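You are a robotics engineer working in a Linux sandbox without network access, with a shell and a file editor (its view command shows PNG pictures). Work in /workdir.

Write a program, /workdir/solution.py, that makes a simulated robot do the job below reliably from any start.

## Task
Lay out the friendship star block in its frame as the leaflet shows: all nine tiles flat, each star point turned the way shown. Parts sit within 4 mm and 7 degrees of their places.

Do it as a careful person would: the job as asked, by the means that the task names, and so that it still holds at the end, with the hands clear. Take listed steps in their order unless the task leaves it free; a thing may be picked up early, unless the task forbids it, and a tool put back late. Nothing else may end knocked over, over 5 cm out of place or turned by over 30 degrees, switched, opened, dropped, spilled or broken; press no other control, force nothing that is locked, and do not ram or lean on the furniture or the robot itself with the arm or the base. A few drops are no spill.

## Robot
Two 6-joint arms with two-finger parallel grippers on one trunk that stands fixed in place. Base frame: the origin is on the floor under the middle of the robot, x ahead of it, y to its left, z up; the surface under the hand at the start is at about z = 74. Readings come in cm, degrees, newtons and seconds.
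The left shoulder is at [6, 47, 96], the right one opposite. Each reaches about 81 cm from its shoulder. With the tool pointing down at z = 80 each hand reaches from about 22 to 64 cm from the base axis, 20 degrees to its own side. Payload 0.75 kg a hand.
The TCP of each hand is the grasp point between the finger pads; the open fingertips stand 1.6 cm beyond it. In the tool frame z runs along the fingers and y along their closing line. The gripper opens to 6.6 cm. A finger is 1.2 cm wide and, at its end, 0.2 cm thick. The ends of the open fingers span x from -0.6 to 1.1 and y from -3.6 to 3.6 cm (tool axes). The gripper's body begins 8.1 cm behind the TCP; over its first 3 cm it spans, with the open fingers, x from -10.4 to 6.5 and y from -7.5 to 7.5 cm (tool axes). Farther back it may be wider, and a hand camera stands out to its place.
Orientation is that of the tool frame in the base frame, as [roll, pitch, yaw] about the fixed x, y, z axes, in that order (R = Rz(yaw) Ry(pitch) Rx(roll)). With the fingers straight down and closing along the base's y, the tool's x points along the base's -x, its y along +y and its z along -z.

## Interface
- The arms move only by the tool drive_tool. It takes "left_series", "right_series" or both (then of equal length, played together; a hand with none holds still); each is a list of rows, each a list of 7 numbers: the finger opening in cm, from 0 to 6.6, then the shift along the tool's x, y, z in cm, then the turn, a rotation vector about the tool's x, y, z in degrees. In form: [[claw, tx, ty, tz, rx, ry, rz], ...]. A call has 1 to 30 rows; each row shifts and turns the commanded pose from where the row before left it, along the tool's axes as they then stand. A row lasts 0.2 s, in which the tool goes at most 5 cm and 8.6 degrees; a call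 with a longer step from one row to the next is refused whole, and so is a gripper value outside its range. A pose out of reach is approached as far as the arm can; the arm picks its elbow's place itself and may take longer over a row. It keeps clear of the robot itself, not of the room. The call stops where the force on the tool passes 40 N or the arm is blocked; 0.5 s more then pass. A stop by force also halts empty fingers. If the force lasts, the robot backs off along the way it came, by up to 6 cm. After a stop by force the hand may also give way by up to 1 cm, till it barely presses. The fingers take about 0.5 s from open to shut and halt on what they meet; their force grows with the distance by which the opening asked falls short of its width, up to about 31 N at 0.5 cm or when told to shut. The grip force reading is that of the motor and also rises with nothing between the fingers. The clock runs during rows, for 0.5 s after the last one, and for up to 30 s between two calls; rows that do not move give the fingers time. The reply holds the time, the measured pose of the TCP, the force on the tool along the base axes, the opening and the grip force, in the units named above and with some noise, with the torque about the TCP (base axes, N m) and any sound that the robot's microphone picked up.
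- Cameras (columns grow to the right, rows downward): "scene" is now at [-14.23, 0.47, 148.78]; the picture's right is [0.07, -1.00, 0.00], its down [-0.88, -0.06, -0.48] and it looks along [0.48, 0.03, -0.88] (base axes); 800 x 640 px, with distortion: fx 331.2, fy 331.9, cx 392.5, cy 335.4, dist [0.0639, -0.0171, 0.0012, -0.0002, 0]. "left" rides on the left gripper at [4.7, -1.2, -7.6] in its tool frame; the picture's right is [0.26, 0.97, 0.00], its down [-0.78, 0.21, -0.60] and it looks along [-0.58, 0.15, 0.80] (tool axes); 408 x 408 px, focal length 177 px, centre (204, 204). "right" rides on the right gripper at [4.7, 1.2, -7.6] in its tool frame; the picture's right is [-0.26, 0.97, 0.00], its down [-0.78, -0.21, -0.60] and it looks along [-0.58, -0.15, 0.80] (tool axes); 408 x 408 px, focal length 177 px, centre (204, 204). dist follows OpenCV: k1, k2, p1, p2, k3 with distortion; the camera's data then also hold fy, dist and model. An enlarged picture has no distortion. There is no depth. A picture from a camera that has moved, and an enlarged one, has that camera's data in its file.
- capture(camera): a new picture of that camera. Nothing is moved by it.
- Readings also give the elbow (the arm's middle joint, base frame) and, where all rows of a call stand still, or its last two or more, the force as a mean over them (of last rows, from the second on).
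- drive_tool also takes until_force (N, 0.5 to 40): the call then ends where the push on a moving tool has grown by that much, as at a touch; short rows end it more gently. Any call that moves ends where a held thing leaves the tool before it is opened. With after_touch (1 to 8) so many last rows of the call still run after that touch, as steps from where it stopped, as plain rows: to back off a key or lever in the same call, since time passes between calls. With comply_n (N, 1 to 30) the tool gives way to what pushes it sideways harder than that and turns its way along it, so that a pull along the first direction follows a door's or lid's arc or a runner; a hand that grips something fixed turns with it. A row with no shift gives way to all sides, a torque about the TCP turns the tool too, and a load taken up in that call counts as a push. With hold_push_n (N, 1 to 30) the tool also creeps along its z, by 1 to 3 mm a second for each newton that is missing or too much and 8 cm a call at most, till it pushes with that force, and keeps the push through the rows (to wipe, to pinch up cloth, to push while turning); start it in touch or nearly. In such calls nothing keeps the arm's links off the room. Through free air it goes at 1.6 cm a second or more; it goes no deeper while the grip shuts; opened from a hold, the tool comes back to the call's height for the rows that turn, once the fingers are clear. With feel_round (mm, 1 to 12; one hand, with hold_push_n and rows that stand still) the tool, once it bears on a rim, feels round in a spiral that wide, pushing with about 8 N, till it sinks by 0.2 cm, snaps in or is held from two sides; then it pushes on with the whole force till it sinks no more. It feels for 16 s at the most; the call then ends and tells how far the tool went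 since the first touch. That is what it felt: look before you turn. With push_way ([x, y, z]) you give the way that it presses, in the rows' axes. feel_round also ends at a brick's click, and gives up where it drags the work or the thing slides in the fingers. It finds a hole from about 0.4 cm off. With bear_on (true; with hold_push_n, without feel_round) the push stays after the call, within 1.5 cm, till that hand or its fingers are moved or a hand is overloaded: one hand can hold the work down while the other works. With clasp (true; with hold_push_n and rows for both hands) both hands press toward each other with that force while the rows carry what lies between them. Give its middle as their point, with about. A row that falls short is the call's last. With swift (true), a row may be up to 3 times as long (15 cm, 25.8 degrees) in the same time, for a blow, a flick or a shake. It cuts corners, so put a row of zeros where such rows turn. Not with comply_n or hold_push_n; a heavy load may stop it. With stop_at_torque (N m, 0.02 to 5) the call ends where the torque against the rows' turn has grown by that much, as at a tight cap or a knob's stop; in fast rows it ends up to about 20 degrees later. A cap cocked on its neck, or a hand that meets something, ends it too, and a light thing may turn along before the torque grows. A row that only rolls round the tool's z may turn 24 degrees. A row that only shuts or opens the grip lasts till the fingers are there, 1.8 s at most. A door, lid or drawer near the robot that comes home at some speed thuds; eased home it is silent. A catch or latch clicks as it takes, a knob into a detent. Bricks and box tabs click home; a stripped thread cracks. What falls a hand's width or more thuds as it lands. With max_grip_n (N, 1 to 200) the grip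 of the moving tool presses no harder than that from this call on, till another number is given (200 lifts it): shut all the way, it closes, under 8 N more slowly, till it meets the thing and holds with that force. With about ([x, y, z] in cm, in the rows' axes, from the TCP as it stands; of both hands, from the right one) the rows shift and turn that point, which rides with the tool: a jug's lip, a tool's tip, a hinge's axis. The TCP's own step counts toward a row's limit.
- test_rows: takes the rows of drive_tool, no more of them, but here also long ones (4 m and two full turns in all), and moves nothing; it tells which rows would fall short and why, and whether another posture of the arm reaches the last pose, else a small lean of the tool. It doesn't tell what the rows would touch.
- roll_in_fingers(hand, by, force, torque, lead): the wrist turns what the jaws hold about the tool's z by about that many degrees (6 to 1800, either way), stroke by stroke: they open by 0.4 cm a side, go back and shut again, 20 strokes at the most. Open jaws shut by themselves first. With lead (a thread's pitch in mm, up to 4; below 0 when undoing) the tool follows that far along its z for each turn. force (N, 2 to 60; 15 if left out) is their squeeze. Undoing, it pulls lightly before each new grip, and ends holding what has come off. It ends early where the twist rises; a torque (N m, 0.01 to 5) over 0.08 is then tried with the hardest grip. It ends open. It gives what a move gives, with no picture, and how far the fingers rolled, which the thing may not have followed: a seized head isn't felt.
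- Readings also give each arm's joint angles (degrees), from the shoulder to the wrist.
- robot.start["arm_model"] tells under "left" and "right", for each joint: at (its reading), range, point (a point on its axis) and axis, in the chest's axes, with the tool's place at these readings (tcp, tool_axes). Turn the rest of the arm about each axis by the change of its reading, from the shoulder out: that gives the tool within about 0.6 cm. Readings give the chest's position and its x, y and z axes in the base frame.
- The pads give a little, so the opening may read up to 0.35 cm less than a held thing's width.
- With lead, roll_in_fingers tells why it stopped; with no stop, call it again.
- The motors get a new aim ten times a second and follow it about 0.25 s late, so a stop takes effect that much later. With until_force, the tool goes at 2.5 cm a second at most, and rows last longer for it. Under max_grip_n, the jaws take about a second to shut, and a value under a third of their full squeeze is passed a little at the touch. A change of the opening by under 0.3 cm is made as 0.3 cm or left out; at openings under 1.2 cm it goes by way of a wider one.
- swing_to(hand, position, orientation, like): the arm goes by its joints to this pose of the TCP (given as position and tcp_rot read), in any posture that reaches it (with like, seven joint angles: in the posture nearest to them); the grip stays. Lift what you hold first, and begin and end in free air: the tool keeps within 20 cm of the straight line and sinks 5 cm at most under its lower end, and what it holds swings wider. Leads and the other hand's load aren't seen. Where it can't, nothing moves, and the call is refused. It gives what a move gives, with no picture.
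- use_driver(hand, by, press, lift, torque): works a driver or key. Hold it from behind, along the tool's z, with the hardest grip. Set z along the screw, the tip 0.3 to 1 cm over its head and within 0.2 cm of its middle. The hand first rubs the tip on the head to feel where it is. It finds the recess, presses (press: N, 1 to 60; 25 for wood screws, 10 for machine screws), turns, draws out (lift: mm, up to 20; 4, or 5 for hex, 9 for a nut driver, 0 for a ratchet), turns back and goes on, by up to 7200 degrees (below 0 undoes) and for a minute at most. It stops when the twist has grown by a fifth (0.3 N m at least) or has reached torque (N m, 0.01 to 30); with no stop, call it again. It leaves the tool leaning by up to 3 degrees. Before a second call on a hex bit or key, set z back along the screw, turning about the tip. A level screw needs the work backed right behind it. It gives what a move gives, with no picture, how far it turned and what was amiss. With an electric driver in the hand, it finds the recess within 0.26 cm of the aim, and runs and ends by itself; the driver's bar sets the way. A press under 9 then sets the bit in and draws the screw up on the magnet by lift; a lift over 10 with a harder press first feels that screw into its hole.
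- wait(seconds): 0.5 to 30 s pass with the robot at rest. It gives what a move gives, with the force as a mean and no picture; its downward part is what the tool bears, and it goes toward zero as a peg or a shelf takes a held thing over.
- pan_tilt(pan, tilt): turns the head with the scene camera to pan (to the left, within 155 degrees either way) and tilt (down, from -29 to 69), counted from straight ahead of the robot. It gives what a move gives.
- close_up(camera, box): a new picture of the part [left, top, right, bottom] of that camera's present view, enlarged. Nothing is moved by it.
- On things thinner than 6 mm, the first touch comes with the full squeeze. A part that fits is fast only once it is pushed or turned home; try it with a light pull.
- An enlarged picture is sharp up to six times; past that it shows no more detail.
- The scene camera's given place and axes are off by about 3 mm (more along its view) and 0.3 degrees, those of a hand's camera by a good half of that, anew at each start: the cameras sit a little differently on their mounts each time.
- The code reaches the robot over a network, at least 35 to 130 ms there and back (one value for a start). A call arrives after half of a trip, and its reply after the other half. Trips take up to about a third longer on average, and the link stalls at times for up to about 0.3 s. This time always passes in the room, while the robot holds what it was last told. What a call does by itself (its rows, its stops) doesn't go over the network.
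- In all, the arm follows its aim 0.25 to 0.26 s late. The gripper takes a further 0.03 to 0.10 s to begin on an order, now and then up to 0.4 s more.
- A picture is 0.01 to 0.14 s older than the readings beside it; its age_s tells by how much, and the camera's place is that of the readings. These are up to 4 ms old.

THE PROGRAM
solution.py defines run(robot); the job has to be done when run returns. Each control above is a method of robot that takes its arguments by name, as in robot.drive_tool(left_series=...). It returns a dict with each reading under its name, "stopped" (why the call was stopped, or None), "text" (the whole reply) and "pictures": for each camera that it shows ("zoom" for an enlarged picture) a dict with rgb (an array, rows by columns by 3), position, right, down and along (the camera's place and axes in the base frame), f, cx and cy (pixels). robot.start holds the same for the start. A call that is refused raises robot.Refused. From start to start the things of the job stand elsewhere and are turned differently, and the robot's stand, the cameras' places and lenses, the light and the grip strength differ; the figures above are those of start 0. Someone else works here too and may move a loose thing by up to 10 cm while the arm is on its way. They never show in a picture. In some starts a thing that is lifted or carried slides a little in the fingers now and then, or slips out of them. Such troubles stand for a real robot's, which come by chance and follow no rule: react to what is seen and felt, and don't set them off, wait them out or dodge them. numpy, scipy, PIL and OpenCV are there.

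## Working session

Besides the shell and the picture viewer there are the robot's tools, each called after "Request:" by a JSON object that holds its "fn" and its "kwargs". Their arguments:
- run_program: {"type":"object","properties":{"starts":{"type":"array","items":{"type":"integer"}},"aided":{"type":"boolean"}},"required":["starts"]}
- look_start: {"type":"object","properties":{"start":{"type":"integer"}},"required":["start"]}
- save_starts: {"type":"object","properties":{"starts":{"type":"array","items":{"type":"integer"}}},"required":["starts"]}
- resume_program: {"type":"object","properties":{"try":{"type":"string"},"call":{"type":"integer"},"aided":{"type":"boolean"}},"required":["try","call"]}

Start 0 reads:
time_s: 0.0
left_position: [34.04, 9.4, 100.9]
left_tcp_rot: [178.9, -0.8, 179.7]
left_ft_force: [0.7, -0.5, 0.0]
left_moment: [0.04, 0.0, -0.04]
left_grip_width: 6.6
left_grip_force: 0.1
left_joint angles: [53.3, 23.4, 0.0, 67.2, 0.0, 90.8, 53.0]
left_elbow: [16.41, 33.11, 121.19]
right_position: [36.27, -20.83, 102.39]
right_tcp_rot: [-179.2, -0.8, -179.9]
right_ft_force: [0.2, -0.6, 0.3]
right_moment: [0.01, 0.01, -0.01]
right_grip_width: 6.6
right_grip_force: 0.0
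right_joint angles: [40.9, 8.8, 0.0, 85.7, 0.0, 86.6, 40.7]
right_elbow: [13.91, -40.08, 124.71]
chest position: [-0.0, -0.01, 95.99]
chest axes: [[1.0, -0.0004, 0.0], [0.0004, 1.0, 0.0], [0.0, 0.0, 1.0]]
head pan, tilt: [4.1, 61.5]
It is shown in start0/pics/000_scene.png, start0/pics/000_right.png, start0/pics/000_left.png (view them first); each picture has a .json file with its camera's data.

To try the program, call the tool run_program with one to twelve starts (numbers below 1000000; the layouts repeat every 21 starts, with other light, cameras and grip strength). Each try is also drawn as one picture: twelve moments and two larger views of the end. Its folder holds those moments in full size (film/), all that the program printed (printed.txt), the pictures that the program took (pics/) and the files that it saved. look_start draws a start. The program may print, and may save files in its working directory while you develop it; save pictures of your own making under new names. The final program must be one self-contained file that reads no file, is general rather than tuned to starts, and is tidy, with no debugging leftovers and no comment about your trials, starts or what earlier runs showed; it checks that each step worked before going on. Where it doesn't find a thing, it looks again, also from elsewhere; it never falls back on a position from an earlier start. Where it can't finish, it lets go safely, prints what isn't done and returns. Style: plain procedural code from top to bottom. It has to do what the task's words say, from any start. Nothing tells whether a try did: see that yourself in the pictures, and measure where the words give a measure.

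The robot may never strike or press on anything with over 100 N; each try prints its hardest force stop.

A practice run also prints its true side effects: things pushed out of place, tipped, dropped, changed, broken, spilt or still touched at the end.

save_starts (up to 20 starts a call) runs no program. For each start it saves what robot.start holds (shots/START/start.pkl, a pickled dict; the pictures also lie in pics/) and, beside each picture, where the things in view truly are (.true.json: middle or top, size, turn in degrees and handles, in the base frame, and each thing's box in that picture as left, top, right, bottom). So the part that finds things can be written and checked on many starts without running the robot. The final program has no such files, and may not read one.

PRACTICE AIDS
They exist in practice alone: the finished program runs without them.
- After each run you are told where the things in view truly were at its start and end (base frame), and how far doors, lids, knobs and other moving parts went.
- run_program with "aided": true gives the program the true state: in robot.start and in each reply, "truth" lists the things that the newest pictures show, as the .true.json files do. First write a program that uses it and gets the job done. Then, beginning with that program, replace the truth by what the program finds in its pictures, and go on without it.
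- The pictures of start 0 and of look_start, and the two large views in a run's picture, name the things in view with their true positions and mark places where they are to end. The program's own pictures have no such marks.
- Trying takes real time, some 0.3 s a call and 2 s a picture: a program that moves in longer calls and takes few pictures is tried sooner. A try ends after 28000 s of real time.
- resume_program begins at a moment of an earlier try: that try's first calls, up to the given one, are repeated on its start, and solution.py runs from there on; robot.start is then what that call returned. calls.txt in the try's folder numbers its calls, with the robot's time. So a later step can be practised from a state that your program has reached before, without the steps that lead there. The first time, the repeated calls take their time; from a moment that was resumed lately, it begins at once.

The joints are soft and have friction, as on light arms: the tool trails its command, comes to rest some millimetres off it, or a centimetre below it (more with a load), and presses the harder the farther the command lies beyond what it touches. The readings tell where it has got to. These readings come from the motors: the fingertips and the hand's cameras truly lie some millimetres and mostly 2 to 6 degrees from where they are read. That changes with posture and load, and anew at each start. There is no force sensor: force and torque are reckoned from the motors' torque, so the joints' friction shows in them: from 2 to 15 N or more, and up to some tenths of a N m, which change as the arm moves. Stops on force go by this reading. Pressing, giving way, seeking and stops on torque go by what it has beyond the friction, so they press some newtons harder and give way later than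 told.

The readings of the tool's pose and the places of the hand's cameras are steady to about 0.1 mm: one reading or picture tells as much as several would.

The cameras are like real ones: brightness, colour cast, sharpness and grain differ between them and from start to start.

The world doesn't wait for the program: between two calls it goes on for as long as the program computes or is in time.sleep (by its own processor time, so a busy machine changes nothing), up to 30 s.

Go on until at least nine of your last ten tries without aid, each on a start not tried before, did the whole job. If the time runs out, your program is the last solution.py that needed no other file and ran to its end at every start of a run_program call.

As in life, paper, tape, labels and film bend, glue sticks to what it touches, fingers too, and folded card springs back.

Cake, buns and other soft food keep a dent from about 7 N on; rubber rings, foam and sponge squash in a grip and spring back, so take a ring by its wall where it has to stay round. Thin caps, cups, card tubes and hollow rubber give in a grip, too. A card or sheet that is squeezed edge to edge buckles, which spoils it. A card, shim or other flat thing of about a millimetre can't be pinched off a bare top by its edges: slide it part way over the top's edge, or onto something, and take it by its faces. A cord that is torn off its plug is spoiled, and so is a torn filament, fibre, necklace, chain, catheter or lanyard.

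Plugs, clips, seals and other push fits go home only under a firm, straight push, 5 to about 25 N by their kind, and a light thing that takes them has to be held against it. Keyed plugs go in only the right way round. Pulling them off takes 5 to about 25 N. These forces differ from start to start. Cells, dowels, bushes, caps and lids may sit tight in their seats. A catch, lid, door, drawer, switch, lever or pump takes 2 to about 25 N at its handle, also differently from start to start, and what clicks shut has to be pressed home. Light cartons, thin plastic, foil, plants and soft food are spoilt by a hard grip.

```bash
cd /workdir; ls -laR . | head -50; cat start0/pics/*.json; nproc; free -g; python3 -c "import cv2, scipy, numpy; print(cv2.__version__, scipy.__version__, numpy.__version__)"
```

```text
.:
total 16
drwxr-xr-x  4 agent agent 4096 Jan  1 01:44 .
drwxr-xr-x 22 root  root  4096 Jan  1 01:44 ..
drwxr-xr-x  2 agent agent 4096 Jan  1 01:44 pics
drwxr-xr-x  3 agent agent 4096 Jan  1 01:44 start0

./pics:
total 8
drwxr-xr-x 2 agent agent 4096 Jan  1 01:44 .
drwxr-xr-x 4 agent agent 4096 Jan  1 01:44 ..

./start0:
total 12
drwxr-xr-x 3 agent agent 4096 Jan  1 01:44 .
drwxr-xr-x 4 agent agent 4096 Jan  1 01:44 ..
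drwxr-xr-x 2 agent agent 4096 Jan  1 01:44 pics

./start0/pics:
total 1172
drwxr-xr-x 2 agent agent   4096 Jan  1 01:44 .
drwxr-xr-x 3 agent agent   4096 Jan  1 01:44 ..
-rw-r--r-- 1 agent agent    194 Jan  1  1970 000_left.json
-rw-r--r-- 1 agent agent 238210 Jan  1  1970 000_left.png
-rw-r--r-- 1 agent agent    199 Jan  1  1970 000_right.json
-rw-r--r-- 1 agent agent 257978 Jan  1  1970 000_right.png
-rw-r--r-- 1 agent agent    273 Jan  1  1970 000_scene.json
-rw-r--r-- 1 agent agent 677648 Jan  1  1970 000_scene.png
{"position": [29.46, 7.98, 108.5], "right": [-0.2523, 0.9674, 0.0211], "down": [0.7835, 0.1914, 0.5911], "along": [0.5678, 0.1657, -0.8063], "f": 177.2, "cx": 204.0, "cy": 204.0, "age_s": 0.027}{"position": [31.56, -19.57, 110.02], "right": [0.2533, 0.9673, -0.0155], "down": [0.7838, -0.1958, 0.5894], "along": [0.5671, -0.1614, -0.8078], "f": 177.2, "cx": 204.0, "cy": 204.0, "age_s": 0.039}{"position": [-14.23, 0.47, 148.78], "right": [0.0712, -0.9975, 0.0], "down": [-0.8766, -0.0625, -0.4772], "along": [0.476, 0.034, -0.8788], "f": 331.2, "cx": 392.5, "cy": 335.4, "fy": 331.9, "dist": [0.0639, -0.0171, 0.0012, -0.0002, 0], "model": "radial", "age_s": 0.022}2
               total        used        free      shared  buff/cache   available
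Mem:               3           0           3           0           0           3
Swap:              0           0           0
4.12.0 1.16.1 2.3.5
```

View /workdir/start0/pics/000_scene.png

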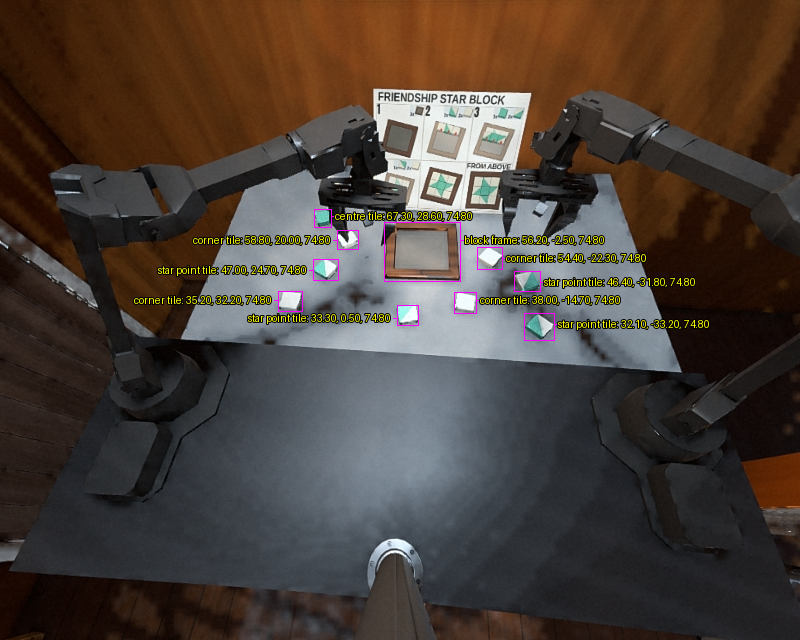

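View /workdir/start0/pics/000_right.png

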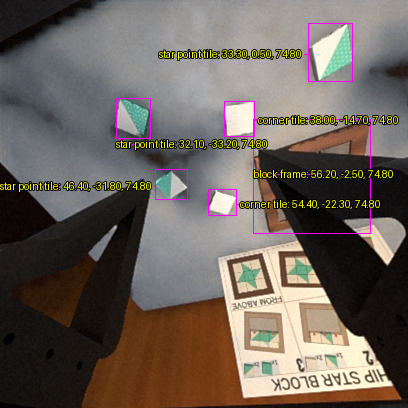

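View /workdir/start0/pics/000_left.png

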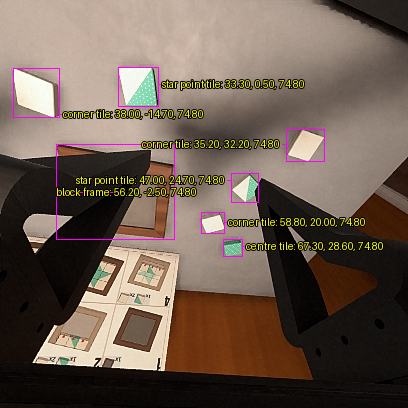

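Request:
{"fn": "save_starts", "kwargs": {"starts": [0,1,2,3,4,5,6,7,8,9,10,11,12,13,14,15,16,17,18,19]}}

```text
shots/0: start.pkl, pics/000_scene.true.json, pics/000_right.true.json, pics/000_left.true.json
shots/1: start.pkl, pics/000_scene.true.json, pics/000_right.true.json, pics/000_left.true.json
shots/2: start.pkl, pics/000_scene.true.json, pics/000_right.true.json, pics/000_left.true.json
shots/3: start.pkl, pics/000_scene.true.json, pics/000_right.true.json, pics/000_left.true.json
shots/4: start.pkl, pics/000_scene.true.json, pics/000_right.true.json, pics/000_left.true.json
shots/5: start.pkl, pics/000_scene.true.json, pics/000_right.true.json, pics/000_left.true.json
shots/6: start.pkl, pics/000_scene.true.json, pics/000_right.true.json, pics/000_left.true.json
shots/7: start.pkl, pics/000_scene.true.json, pics/000_right.true.json, pics/000_left.true.json
shots/8: start.pkl, pics/000_scene.true.json, pics/000_right.true.json, pics/000_left.true.json
shots/9: start.pkl, pics/000_scene.true.json, pics/000_right.true.json, pics/000_left.true.json
shots/10: start.pkl, pics/000_scene.true.json, pics/000_right.true.json, pics/000_left.true.json
shots/11: start.pkl, pics/000_scene.true.json, pics/000_right.true.json, pics/000_left.true.json
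shots/12: start.pkl, pics/000_scene.true.json, pics/000_right.true.json, pics/000_left.true.json
shots/13: start.pkl, pics/000_scene.true.json, pics/000_right.true.json, pics/000_left.true.json
shots/14: start.pkl, pics/000_scene.true.json, pics/000_right.true.json, pics/000_left.true.json
shots/15: start.pkl, pics/000_scene.true.json, pics/000_right.true.json, pics/000_left.true.json
shots/16: start.pkl, pics/000_scene.true.json, pics/000_right.true.json, pics/000_left.true.json
shots/17: start.pkl, pics/000_scene.true.json, pics/000_right.true.json, pics/000_left.true.json
shots/18: start.pkl, pics/000_scene.true.json, pics/000_right.true.json, pics/000_left.true.json
shots/19: start.pkl, pics/000_scene.true.json, pics/000_right.true.json, pics/000_left.true.json
```

Request:
{"fn": "look_start", "kwargs": {"start": 1}}

```text
time_s: 0.0
left_position: [41.85, 76.33, 99.69]
left_tcp_rot: [-179.2, -1.0, -179.8]
left_ft_force: [0.7, 1.3, 0.4]
left_moment: [-0.02, 0.0, 0.03]
left_grip_width: 6.59
left_grip_force: 0.0
left_joint angles: [-39.3, 22.1, 0.0, 71.5, 0.0, 87.7, -39.2]
left_elbow: [19.0, 57.59, 121.59]
right_position: [31.82, -15.38, 104.78]
right_tcp_rot: [-179.1, -0.8, -179.8]
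right_ft_force: [0.1, -0.6, -0.2]
right_moment: [0.0, -0.01, -0.01]
right_grip_width: 6.59
right_grip_force: 0.2
right_joint angles: [50.8, 10.4, 0.0, 79.0, 0.0, 91.9, 50.5]
right_elbow: [13.1, -38.29, 124.4]
chest position: [-0.0, 0.02, 95.99]
chest axes: [[1.0, -0.0004, 0.0], [0.0004, 1.0, 0.0], [0.0, 0.0, 1.0]]
head pan, tilt: [-8.2, 54.1]
pictures: runs/002_start1/pics/000_scene.png, runs/002_start1/pics/000_right.png, runs/002_start1/pics/000_left.png
```

```bash
cd /workdir; cat shots/0/pics/000_scene.true.json; echo; ls -R shots/0; python3 -c "
import pickle, numpy as np
s=pickle.load(open('shots/0/start.pkl','rb'))
for k,v in s.items():
    if k=='pictures':
        for c,p in v.items():
            print(c,{a:(b.shape if hasattr(b,'shape') and a=='rgb' else b) for a,b in p.items()})
    else: print(k,repr(v))
"
```

```text
{"time_s": 0.0, "things": [{"name": "block frame", "centre": [56.2, -2.5, 74.8], "size": [21.2, 21.2, 1.6], "yaw": -88.0, "tilt": 0, "foot_top_z": [74.0, 75.6], "box": [384, 222, 460, 281]}, {"name": "corner tile", "centre": [58.8, 20.0, 74.8], "size": [5.1, 5.1, 1.6], "yaw": 31.0, "tilt": 0, "foot_top_z": [74.0, 75.6], "box": [337, 230, 358, 249]}, {"name": "star point tile", "centre": [32.1, -33.2, 74.8], "size": [5.1, 5.1, 1.6], "yaw": -131.0, "tilt": 0, "foot_top_z": [74.0, 75.6], "box": [524, 313, 554, 340]}, {"name": "corner tile", "centre": [54.4, -22.3, 74.8], "size": [5.1, 5.1, 1.6], "yaw": 53.0, "tilt": 0, "foot_top_z": [74.0, 75.6], "box": [477, 247, 502, 269]}, {"name": "star point tile", "centre": [33.3, 0.5, 74.8], "size": [5.1, 5.1, 1.6], "yaw": -167.0, "tilt": 0, "foot_top_z": [74.0, 75.6], "box": [397, 305, 418, 325]}, {"name": "centre tile", "centre": [67.3, 28.6, 74.8], "size": [5.1, 5.1, 1.6], "yaw": -65.0, "tilt": 0, "foot_top_z":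 [74.0, 75.6], "box": [314, 209, 331, 227]}, {"name": "star point tile", "centre": [46.4, -31.8, 74.8], "size": [5.1, 5.1, 1.6], "yaw": 19.0, "tilt": 0, "foot_top_z": [74.0, 75.6], "box": [514, 271, 540, 291]}, {"name": "corner tile", "centre": [38.0, -14.7, 74.8], "size": [5.1, 5.1, 1.6], "yaw": -99.0, "tilt": 0, "foot_top_z": [74.0, 75.6], "box": [454, 292, 476, 313]}, {"name": "star point tile", "centre": [47.0, 24.7, 74.8], "size": [5.1, 5.1, 1.6], "yaw": -121.0, "tilt": 0, "foot_top_z": [74.0, 75.6], "box": [313, 259, 338, 280]}, {"name": "corner tile", "centre": [35.2, 32.2, 74.8], "size": [5.1, 5.1, 1.6], "yaw": 87.0, "tilt": 0, "foot_top_z": [74.0, 75.6], "box": [278, 291, 302, 311]}]}
shots/0:
pics
start.pkl

shots/0/pics:
000_left.json
000_left.png
000_left.true.json
000_right.json
000_right.png
000_right.true.json
000_scene.json
000_scene.png
000_scene.true.json
stopped None
text 'time_s: 0.0\nleft_position: [34.04, 9.4, 100.9]\nleft_tcp_rot: [178.9, -0.8, 179.7]\nleft_ft_force: [0.7, -0.5, 0.0]\nleft_moment: [0.04, 0.0, -0.04]\nleft_grip_width: 6.6\nleft_grip_force: 0.1\nleft_joint angles: [53.3, 23.4, 0.0, 67.2, 0.0, 90.8, 53.0]\nleft_elbow: [16.41, 33.11, 121.19]\nright_position: [36.27, -20.83, 102.39]\nright_tcp_rot: [-179.2, -0.8, -179.9]\nright_ft_force: [0.2, -0.6, 0.3]\nright_moment: [0.01, 0.01, -0.01]\nright_grip_width: 6.6\nright_grip_force: 0.0\nright_joint angles: [40.9, 8.8, 0.0, 85.7, 0.0, 86.6, 40.7]\nright_elbow: [13.91, -40.08, 124.71]\nchest position: [-0.0, -0.01, 95.99]\nchest axes: [[1.0, -0.0004, 0.0], [0.0004, 1.0, 0.0], [0.0, 0.0, 1.0]]\nhead pan, tilt: [4.1, 61.5]'
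time_s 0.0
left_position [34.04, 9.4, 100.9]
left_tcp_rot [178.9, -0.8, 179.7]
left_ft_force [0.7, -0.5, 0.0]
left_moment [0.04, 0.0, -0.04]
left_grip_width 6.6
left_grip_force 0.1
left_joint angles [53.3, 23.4, 0.0, 67.2, 0.0, 90.8, 53.0]
left_elbow [16.41, 33.11, 121.19]
right_position [36.27, -20.83, 102.39]
right_tcp_rot [-179.2, -0.8, -179.9]
right_ft_force [0.2, -0.6, 0.3]
right_moment [0.01, 0.01, -0.01]
right_grip_width 6.6
right_grip_force 0.0
right_joint angles [40.9, 8.8, 0.0, 85.7, 0.0, 86.6, 40.7]
right_elbow [13.91, -40.08, 124.71]
chest position [-0.0, -0.01, 95.99]
chest axes [[1.0, -0.0004, 0.0], [0.0004, 1.0, 0.0], [0.0, 0.0, 1.0]]
head pan, tilt [4.1, 61.5]
scene {'position': array([-14.23,   0.47, 148.78]), 'right': array([ 0.0712, -0.9975,  0.    ]), 'down': array([-0.8766, -0.0625, -0.4772]), 'along': array([ 0.476 ,  0.034 , -0.8788]), 'f': 331.2, 'cx': 392.5, 'cy': 335.4, 'fy': 331.9, 'dist': array([ 0.0639, -0.0171,  0.0012, -0.0002,  0.    ]), 'model': 'radial', 'age_s': 0.022, 'rgb': (640, 800, 3)}
right {'position': array([ 31.56, -19.57, 110.02]), 'right': array([ 0.2533,  0.9673, -0.0155]), 'down': array([ 0.7838, -0.1958,  0.5894]), 'along': array([ 0.5671, -0.1614, -0.8078]), 'f': 177.2, 'cx': 204.0, 'cy': 204.0, 'age_s': 0.039, 'rgb': (408, 408, 3)}
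left {'position': array([ 29.46,   7.98, 108.5 ]), 'right': array([-0.2523,  0.9674,  0.0211]), 'down': array([0.7835, 0.1914, 0.5911]), 'along': array([ 0.5678,  0.1657, -0.8063]), 'f': 177.2, 'cx': 204.0, 'cy': 204.0, 'age_s': 0.027, 'rgb': (408, 408, 3)}
arm_model {'left': {'at': [53.28, 23.35, 0.01, 67.2, 0.01, 90.8, 52.98], 'range': [[-175.0, 175.0], [-104.0, 70.0], [0.0, 0.0], [2.0, 178.0], [-175.0, 175.0], [-105.0, 126.0], [-175.0, 175.0]], 'point': [[6.0, 47.0, -4.8], [6.0, 47.0, 0.0], [6.0, 47.0, 0.0], [16.38, 33.09, 25.18], [28.34, 17.06, 24.99], [34.32, 9.04, 24.89], [34.17, 9.24, 14.42]], 'axis': [[0.0, 0.0, -1.0], [0.8015, 0.598, 0.0], [0.0, 0.0, 0.0], [0.8015, 0.598, 0.0], [-0.5979, 0.8015, 0.0097], [0.8015, 0.598, -0.0001], [0.0142, -0.0188, 0.9997]], 'slides': [False, False, False, False, False, False, False], 'tcp': [34.04, 9.42, 4.92], 'tool_axes': [[-0.9999, 0.0042, 0.0135], [0.0045, 0.9998, 0.0188], [-0.0134, 0.0188, -0.9997]]}, 'right': {'at': [40.86, 8.84, 0.0, 85.66, 0.0, 86.65, 40.69], 'range': [[-175.0, 175.0], [-104.0, 70.0], [0.0, 0.0], [2.0, 178.0], [-175.0, 175.0], [-105.0, 126.0], [-175.0, 175.0]], 'point': [[6.0, -47.0, -4.81], [6.0, -47.0, 0.0], [6.0, -47.0, 0.0], [13.94, -40.13, 28.73], [29.02, -27.09, 27.16], [36.56, -20.56, 26.37], [36.4, -20.7, 15.9]], 'axis': [[0.0, 0.0, 1.0], [-0.6543, 0.7563, 0.0], [0.0, 0.0, 0.0], [-0.6543, 0.7563, 0.0], [0.7539, 0.6523, -0.0785], [-0.6543, 0.7563, -0.0001], [-0.0151, -0.0131, -0.9998]], 'slides': [False, False, False, False, False, False, False], 'tcp': [36.26, -20.83, 6.4], 'tool_axes': [[-0.9999, -0.0021, 0.0143], [-0.0023, 0.9999, -0.0131], [-0.0143, -0.0131, -0.9998]]}}
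```

View /workdir/runs/002_start1/pics/000_scene.png

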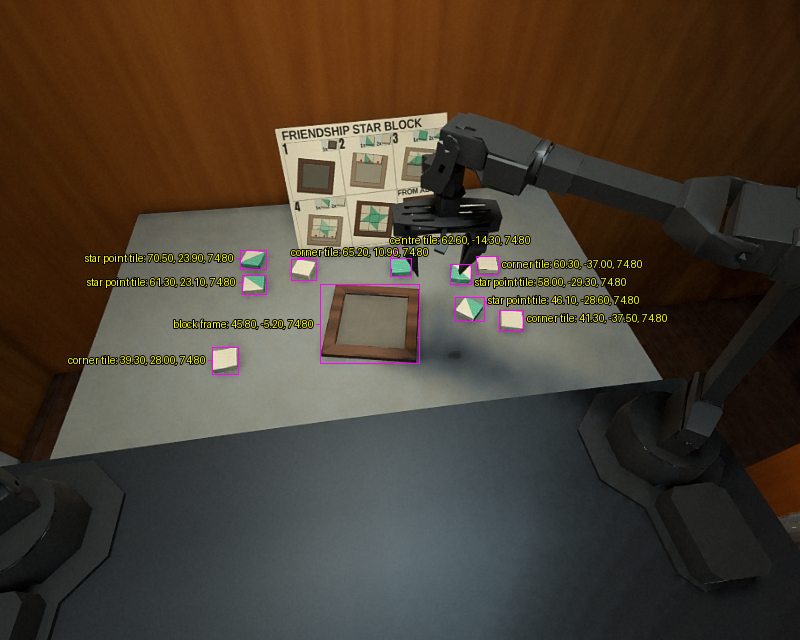

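```bash
cd /workdir; mkdir -p tmp; python3 -c "
import pickle, numpy as np, json, cv2
ims=[]
for i in range(20):
    s=pickle.load(open(f'shots/{i}/start.pkl','rb'))
    t=json.load(open(f'shots/{i}/pics/000_scene.true.json'))
    print(i, 'head',s['head pan, tilt'], 'L',s['left_position'],'R',s['right_position'], s['pictures']['scene']['position'], s['chest position'])
    for th in t['things']:
        print('    ',th['name'],th['centre'],th['size'],th['yaw'],th['foot_top_z'])
    ims.append(s['pictures']['scene']['rgb'][40:420,100:740,::-1])
for k in range(0,20,6):
    l=ims[k:k+6]
    while len(l)<6: l.append(np.zeros_like(ims[0]))
    cv2.imwrite(f'tmp/m{k}.png',np.vstack([np.hstack(l[j:j+2]) for j in (0,2,4)]))
" > tmp/truth.txt; grep -E "head|frame" tmp/truth.txt; grep -v -E "head|frame" tmp/truth.txt | awk '{print}' | head -40
```

```text
0 head [4.1, 61.5] L [34.04, 9.4, 100.9] R [36.27, -20.83, 102.39] [-14.23   0.47 148.78] [-0.0, -0.01, 95.99]
     block frame [56.2, -2.5, 74.8] [21.2, 21.2, 1.6] -88.0 [74.0, 75.6]
1 head [-8.2, 54.1] L [41.85, 76.33, 99.69] R [31.82, -15.38, 104.78] [-13.47  -1.03 149.68] [-0.0, 0.02, 95.99]
     block frame [45.8, -5.2, 74.8] [21.2, 21.2, 1.6] 78.0 [74.0, 75.6]
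2 head [-6.2, 54.7] L [38.17, 16.86, 97.29] R [41.01, -21.0, 97.79] [-13.5   -0.77 149.6 ] [-0.02, -0.01, 96.0]
     block frame [46.9, -9.8, 74.8] [21.2, 21.2, 1.6] 95.0 [74.0, 75.6]
3 head [-12.7, 63.1] L [34.28, 8.52, 98.04] R [37.76, -17.68, 98.45] [-14.55  -1.37 148.61] [0.01, 0.0, 96.02]
     block frame [47.8, -4.5, 74.8] [21.2, 21.2, 1.6] -89.0 [74.0, 75.6]
4 head [-5.5, 50.6] L [33.3, 11.96, 103.01] R [32.16, -14.59, 101.66] [-13.09  -0.72 150.13] [0.0, -0.01, 95.99]
     block frame [55.8, -2.2, 74.8] [21.2, 21.2, 1.6] 177.0 [74.0, 75.6]
5 head [-3.4, 49.9] L [38.72, 21.8, 99.44] R [37.55, -18.04, 98.25] [-13.01  -0.46 150.22] [-0.0, -0.01, 95.99]
     block frame [56.0, 1.1, 74.8] [21.2, 21.2, 1.6] -97.0 [74.0, 75.6]
6 head [-5.5, 47.1] L [33.53, 11.18, 100.85] R [26.44, -11.78, 107.08] [-12.78  -0.76 150.61] [0.0, -0.0, 95.98]
     block frame [59.3, -6.3, 74.8] [21.2, 21.2, 1.6] 89.0 [74.0, 75.6]
7 head [-2.4, 55.3] L [33.34, 11.69, 104.95] R [36.25, -20.75, 104.61] [-13.53  -0.29 149.52] [0.01, 0.01, 96.01]
     block frame [35.7, -7.1, 74.8] [21.2, 21.2, 1.6] 89.0 [74.0, 75.6]
8 head [-16.2, 61.1] L [34.64, 6.84, 100.42] R [43.2, -27.95, 99.07] [-14.42  -1.82 148.83] [-0.02, -0.01, 95.99]
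     block frame [40.9, -6.8, 74.8] [21.2, 21.2, 1.6] -12.0 [74.0, 75.6]
9 head [6.5, 48.1] L [32.02, 15.09, 102.09] R [36.08, -20.99, 104.26] [-12.89   0.91 150.47] [0.0, -0.01, 95.98]
     block frame [43.3, -1.6, 74.8] [21.2, 21.2, 1.6] -178.0 [74.0, 75.6]
10 head [1.9, 43.8] L [33.37, 11.77, 104.42] R [43.64, -26.14, 98.7] [-12.48   0.28 151.07] [-0.01, 0.0, 95.99]
     block frame [53.1, -5.8, 74.8] [21.2, 21.2, 1.6] -83.0 [74.0, 75.6]
11 head [10.7, 51.9] L [32.54, 13.95, 104.45] R [36.4, -20.41, 104.03] [-13.31   1.39 149.96] [0.01, 0.01, 95.99]
     block frame [54.9, 2.2, 74.8] [21.2, 21.2, 1.6] -93.0 [74.0, 75.6]
12 head [8.0, 52.1] L [36.38, 66.63, 98.29] R [35.94, -21.38, 105.87] [-13.27   1.04 149.93] [0.01, -0.01, 96.0]
     block frame [39.8, -7.4, 74.8] [21.2, 21.2, 1.6] -172.0 [74.0, 75.6]
13 head [-4.5, 44.5] L [33.0, 12.79, 99.9] R [39.82, -22.86, 100.42] [-12.56  -0.64 150.98] [-0.01, 0.01, 96.02]
     block frame [57.4, -0.8, 74.8] [21.2, 21.2, 1.6] -88.0 [74.0, 75.6]
14 head [-1.7, 57.5] L [33.54, 11.15, 98.59] R [26.38, -11.82, 106.41] [-13.76  -0.2  149.25] [0.01, -0.01, 96.0]
     block frame [53.6, -8.7, 74.8] [21.2, 21.2, 1.6] 1.0 [74.0, 75.6]
15 head [7.1, 58.6] L [32.95, 71.41, 106.39] R [31.88, -15.31, 104.2] [-13.93   0.85 149.12] [-0.01, -0.0, 96.02]
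     block frame [60.7, -4.6, 74.8] [21.2, 21.2, 1.6] 91.0 [74.0, 75.6]
16 head [4.5, 38.6] L [31.76, 15.66, 105.9] R [33.0, -12.62, 102.17] [-12.14   0.67 151.83] [0.0, -0.01, 96.0]
     block frame [50.7, -4.5, 74.8] [21.2, 21.2, 1.6] -13.0 [74.0, 75.6]
17 head [-4.1, 60.6] L [28.7, 3.0, 104.1] R [33.97, -24.28, 99.57] [-14.12  -0.46 148.89] [0.0, 0.01, 95.98]
     block frame [57.9, -14.8, 74.8] [21.2, 21.2, 1.6] 88.0 [74.0, 75.6]
18 head [-9.8, 43.4] L [27.53, 8.92, 107.73] R [41.83, -28.06, 97.96] [-12.56  -1.4  151.13] [-0.0, -0.0, 96.0]
     block frame [57.4, -8.2, 74.8] [21.2, 21.2, 1.6] -94.0 [74.0, 75.6]
19 head [-6.5, 56.2] L [33.93, 9.67, 98.18] R [40.99, -30.4, 106.96] [-13.66  -0.8  149.41] [0.01, 0.0, 96.0]
     block frame [50.3, -13.2, 74.8] [21.2, 21.2, 1.6] -91.0 [74.0, 75.6]
     corner tile [58.8, 20.0, 74.8] [5.1, 5.1, 1.6] 31.0 [74.0, 75.6]
     star point tile [32.1, -33.2, 74.8] [5.1, 5.1, 1.6] -131.0 [74.0, 75.6]
     corner tile [54.4, -22.3, 74.8] [5.1, 5.1, 1.6] 53.0 [74.0, 75.6]
     star point tile [33.3, 0.5, 74.8] [5.1, 5.1, 1.6] -167.0 [74.0, 75.6]
     centre tile [67.3, 28.6, 74.8] [5.1, 5.1, 1.6] -65.0 [74.0, 75.6]
     star point tile [46.4, -31.8, 74.8] [5.1, 5.1, 1.6] 19.0 [74.0, 75.6]
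     corner tile [38.0, -14.7, 74.8] [5.1, 5.1, 1.6] -99.0 [74.0, 75.6]
     star point tile [47.0, 24.7, 74.8] [5.1, 5.1, 1.6] -121.0 [74.0, 75.6]
     corner tile [35.2, 32.2, 74.8] [5.1, 5.1, 1.6] 87.0 [74.0, 75.6]
     corner tile [65.2, 10.9, 74.8] [5.1, 5.1, 1.6] -113.0 [74.0, 75.6]
     star point tile [46.1, -28.6, 74.8] [5.1, 5.1, 1.6] 47.0 [74.0, 75.6]
     corner tile [41.3, -37.5, 74.8] [5.1, 5.1, 1.6] 74.0 [74.0, 75.6]
     star point tile [70.5, 23.9, 74.8] [5.1, 5.1, 1.6] -18.0 [74.0, 75.6]
     centre tile [62.6, -14.3, 74.8] [5.1, 5.1, 1.6] 88.0 [74.0, 75.6]
     star point tile [58.0, -29.3, 74.8] [5.1, 5.1, 1.6] -106.0 [74.0, 75.6]
     corner tile [60.3, -37.0, 74.8] [5.1, 5.1, 1.6] -99.0 [74.0, 75.6]
     star point tile [61.3, 23.1, 74.8] [5.1, 5.1, 1.6] 89.0 [74.0, 75.6]
     corner tile [39.3, 28.0, 74.8] [5.1, 5.1, 1.6] 97.0 [74.0, 75.6]
     corner tile [53.9, 31.2, 74.8] [5.1, 5.1, 1.6] 13.0 [74.0, 75.6]
     star point tile [64.1, -11.1, 74.8] [5.1, 5.1, 1.6] 154.0 [74.0, 75.6]
     corner tile [60.7, -30.6, 74.8] [5.1, 5.1, 1.6] -145.0 [74.0, 75.6]
     star point tile [64.0, 16.4, 74.8] [5.1, 5.1, 1.6] 47.0 [74.0, 75.6]
     centre tile [54.8, 7.7, 74.8] [5.1, 5.1, 1.6] -82.0 [74.0, 75.6]
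     star point tile [48.1, -29.1, 74.8] [5.1, 5.1, 1.6] 93.0 [74.0, 75.6]
     corner tile [44.8, -41.6, 74.8] [5.1, 5.1, 1.6] 26.0 [74.0, 75.6]
     star point tile [34.9, 18.3, 74.8] [5.1, 5.1, 1.6] 14.0 [74.0, 75.6]
     corner tile [44.0, 32.3, 74.8] [5.1, 5.1, 1.6] -70.0 [74.0, 75.6]
     corner tile [49.0, 14.6, 74.8] [5.1, 5.1, 1.6] 80.0 [74.0, 75.6]
     star point tile [37.3, -25.0, 74.8] [5.1, 5.1, 1.6] -168.0 [74.0, 75.6]
     corner tile [34.3, -36.0, 74.8] [5.1, 5.1, 1.6] -66.0 [74.0, 75.6]
     star point tile [55.5, 23.1, 74.8] [5.1, 5.1, 1.6] -4.0 [74.0, 75.6]
     centre tile [28.7, 25.3, 74.8] [5.1, 5.1, 1.6] 99.0 [74.0, 75.6]
     star point tile [52.9, -34.0, 74.8] [5.1, 5.1, 1.6] -1.0 [74.0, 75.6]
     corner tile [60.7, -28.0, 74.8] [5.1, 5.1, 1.6] 48.0 [74.0, 75.6]
     star point tile [39.4, 21.6, 74.8] [5.1, 5.1, 1.6] 0.0 [74.0, 75.6]
     corner tile [65.1, 27.9, 74.8] [5.1, 5.1, 1.6] -19.0 [74.0, 75.6]
     corner tile [48.6, 14.9, 74.8] [5.1, 5.1, 1.6] 169.0 [74.0, 75.6]
     star point tile [37.8, -24.5, 74.8] [5.1, 5.1, 1.6] -165.0 [74.0, 75.6]
     corner tile [54.5, -22.0, 74.8] [5.1, 5.1, 1.6] -176.0 [74.0, 75.6]
     star point tile [57.9, 27.4, 74.8] [5.1, 5.1, 1.6] 99.0 [74.0, 75.6]
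```

View /workdir/tmp/m0.png

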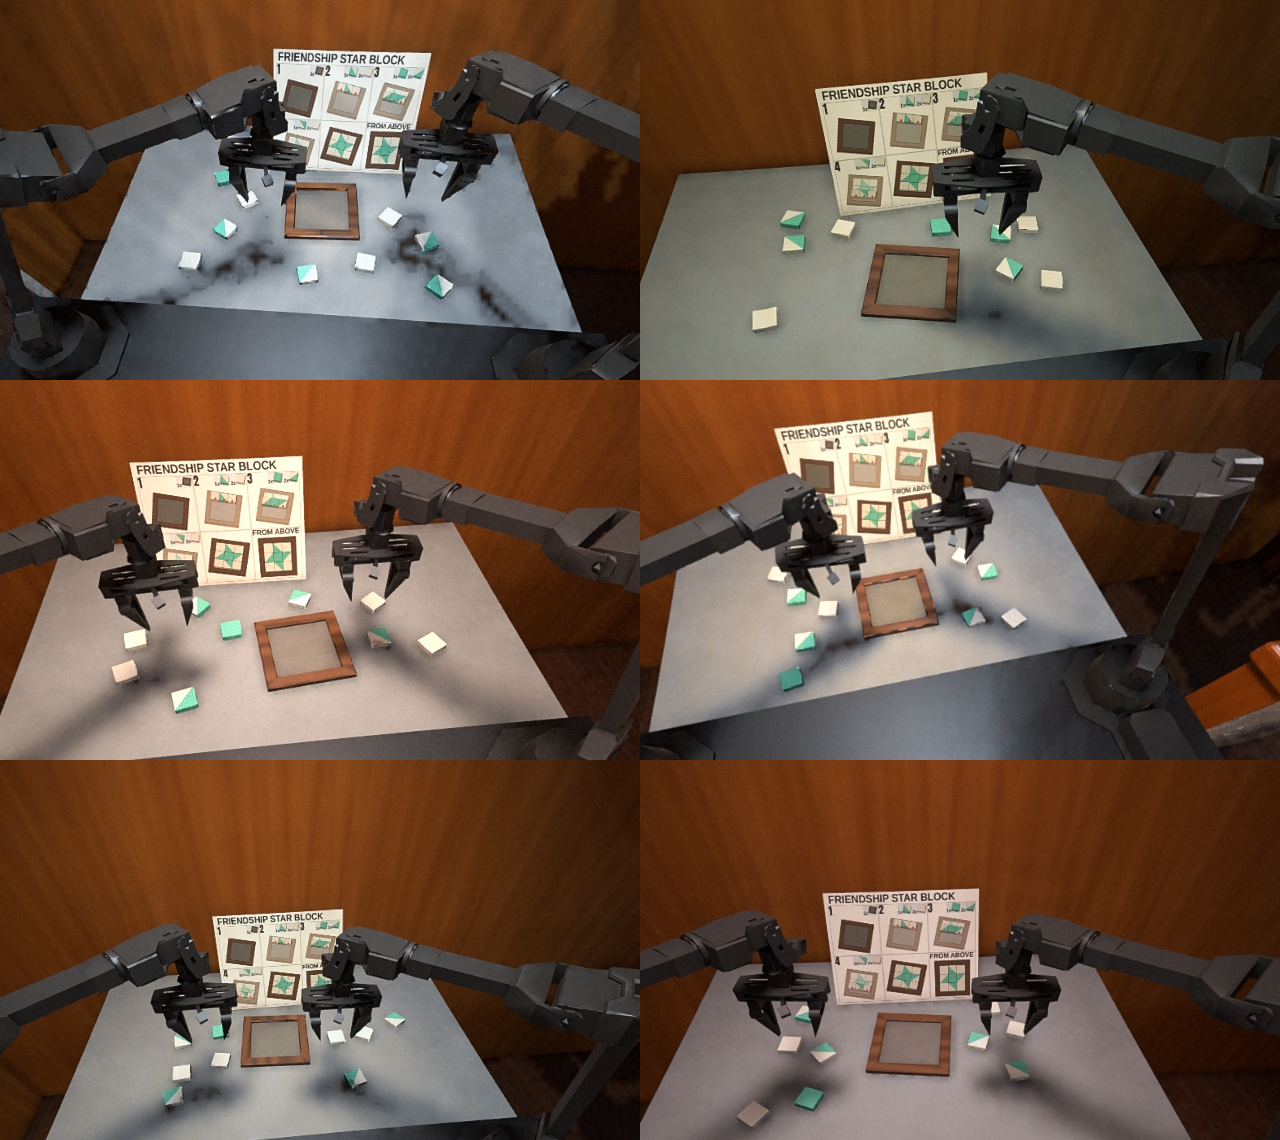

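View /workdir/tmp/m6.png

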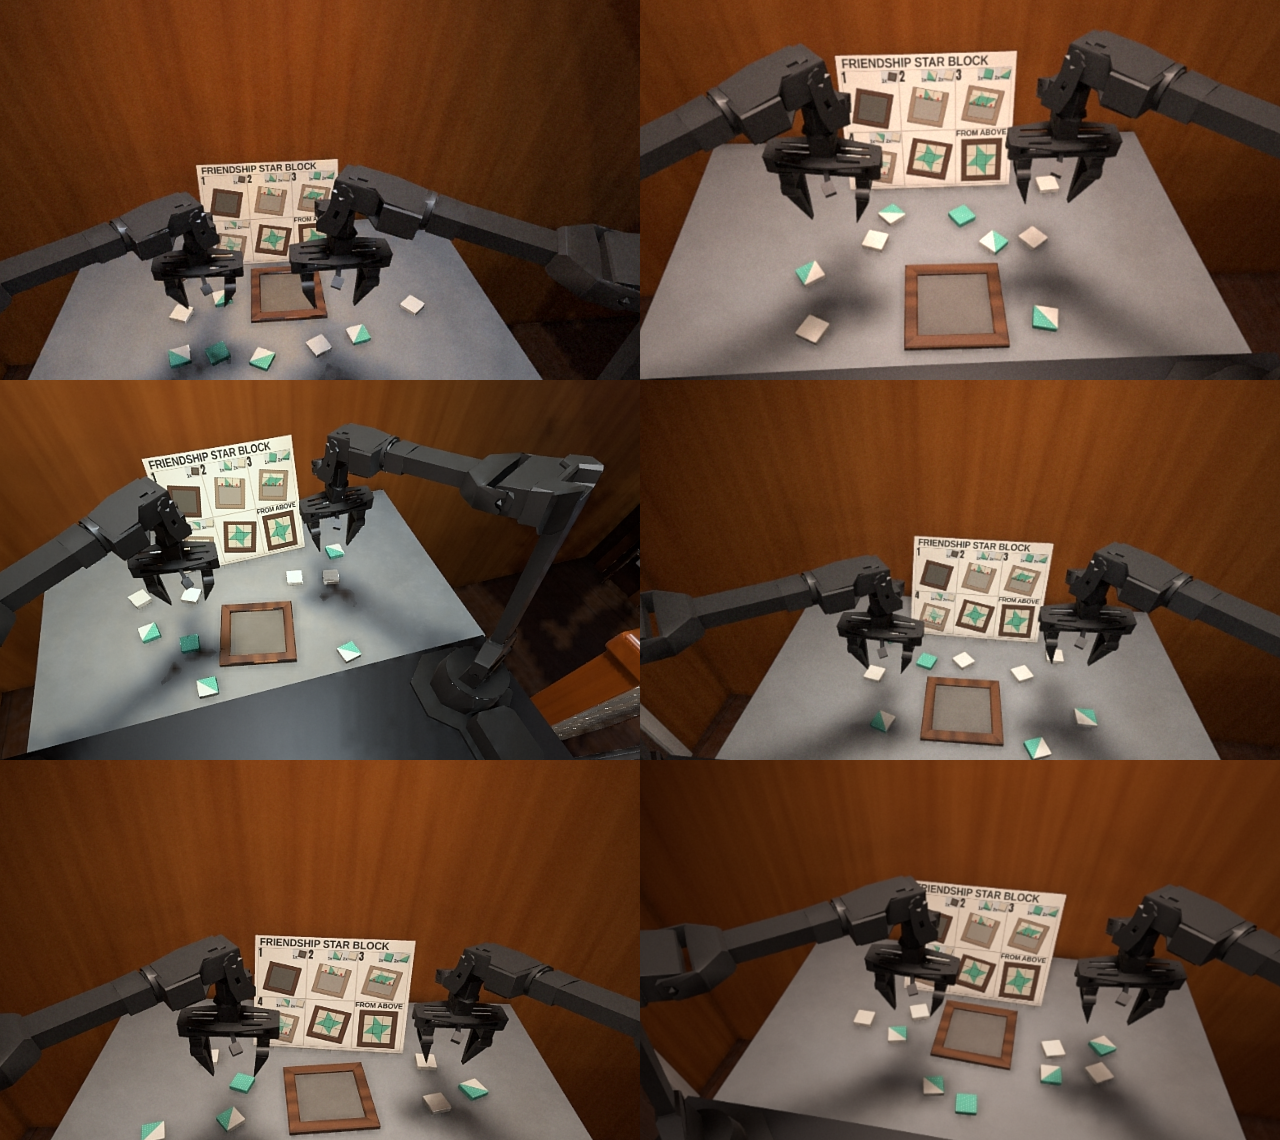

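View /workdir/tmp/m12.png

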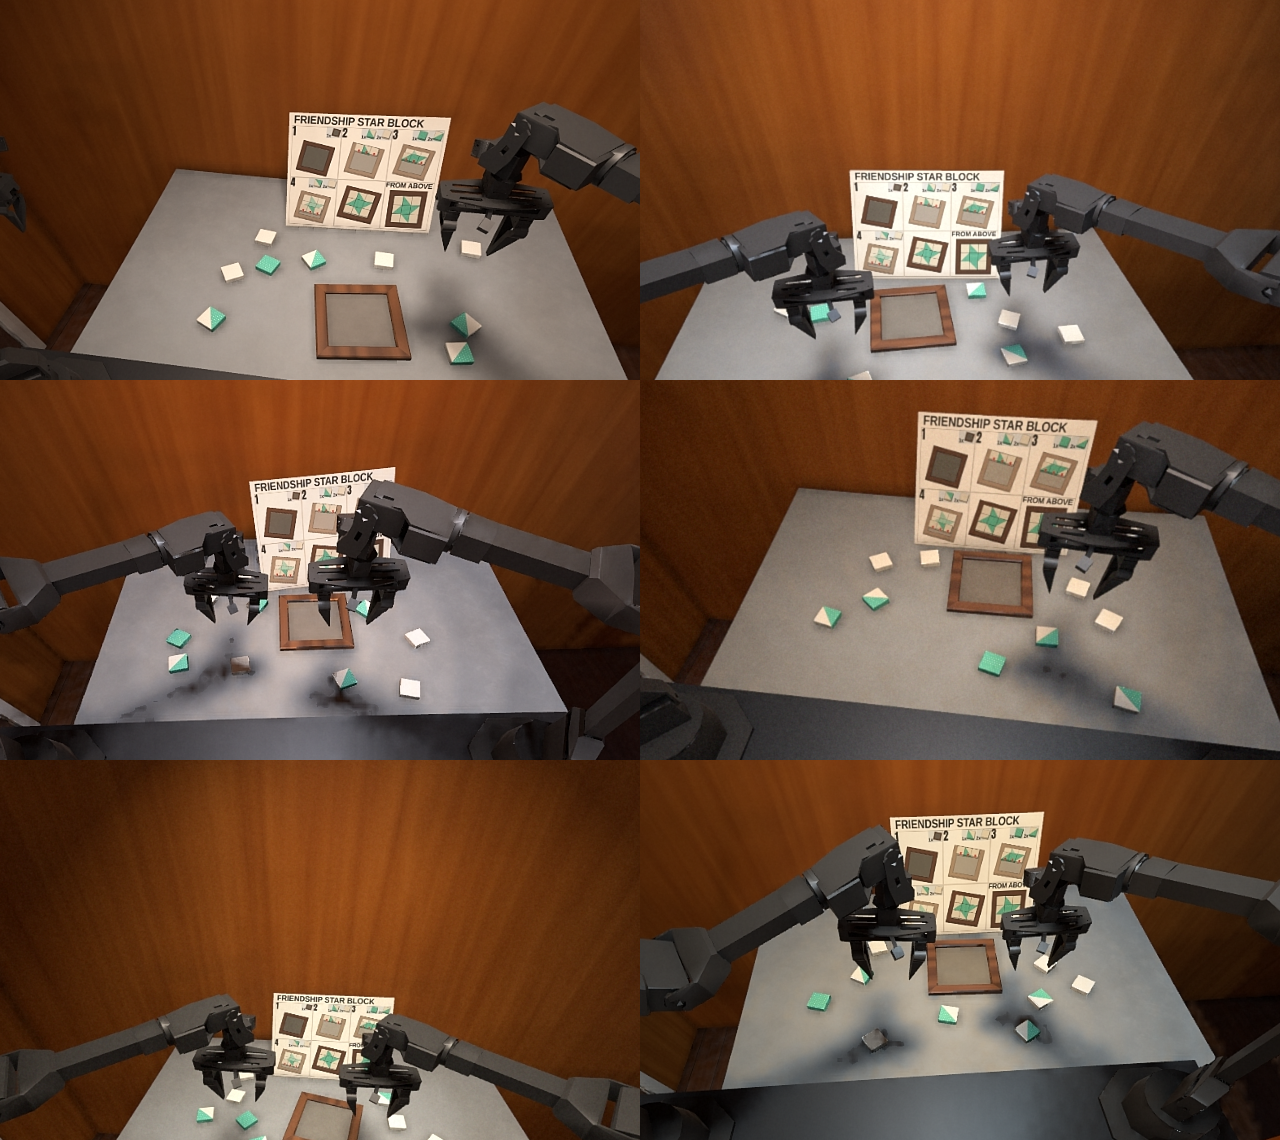

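```bash
cd /workdir; cat > solution.py <<'EOF'
import numpy as np, cv2, pickle
from scipy.spatial.transform import Rotation as Rot

def run(robot):
    s = robot.start
    print(s.get('truth'))
    r = robot.swing_to(hand='left', position=[30, 55, 100], orientation=[180, 0, 180])
    print(r['text'])
    r = robot.swing_to(hand='right', position=[30, -55, 100], orientation=[180, 0, 180])
    print(r['text'])
    r = robot.pan_tilt(pan=0, tilt=45)
    print(r['text'], r.keys(), r['pictures'].keys())
    r = robot.capture(camera='scene')
    print(r['text'], r.keys())
    r = robot.close_up(camera='scene', box=[300, 160, 500, 320])
    print(r['text'], {k: v for k, v in r['pictures']['zoom'].items() if k != 'rgb'}, r['pictures']['zoom']['rgb'].shape)
    r = robot.close_up(camera='scene', box=[330, 280, 490, 440])
    print(r['text'], {k: v for k, v in r['pictures']['zoom'].items() if k != 'rgb'}, r['pictures']['zoom']['rgb'].shape)
    r = robot.close_up(camera='scene', box=[200, 220, 600, 500])
    print(r['text'], {k: v for k, v in r['pictures']['zoom'].items() if k != 'rgb'}, r['pictures']['zoom']['rgb'].shape)
EOF
```

```text
(no output)
```

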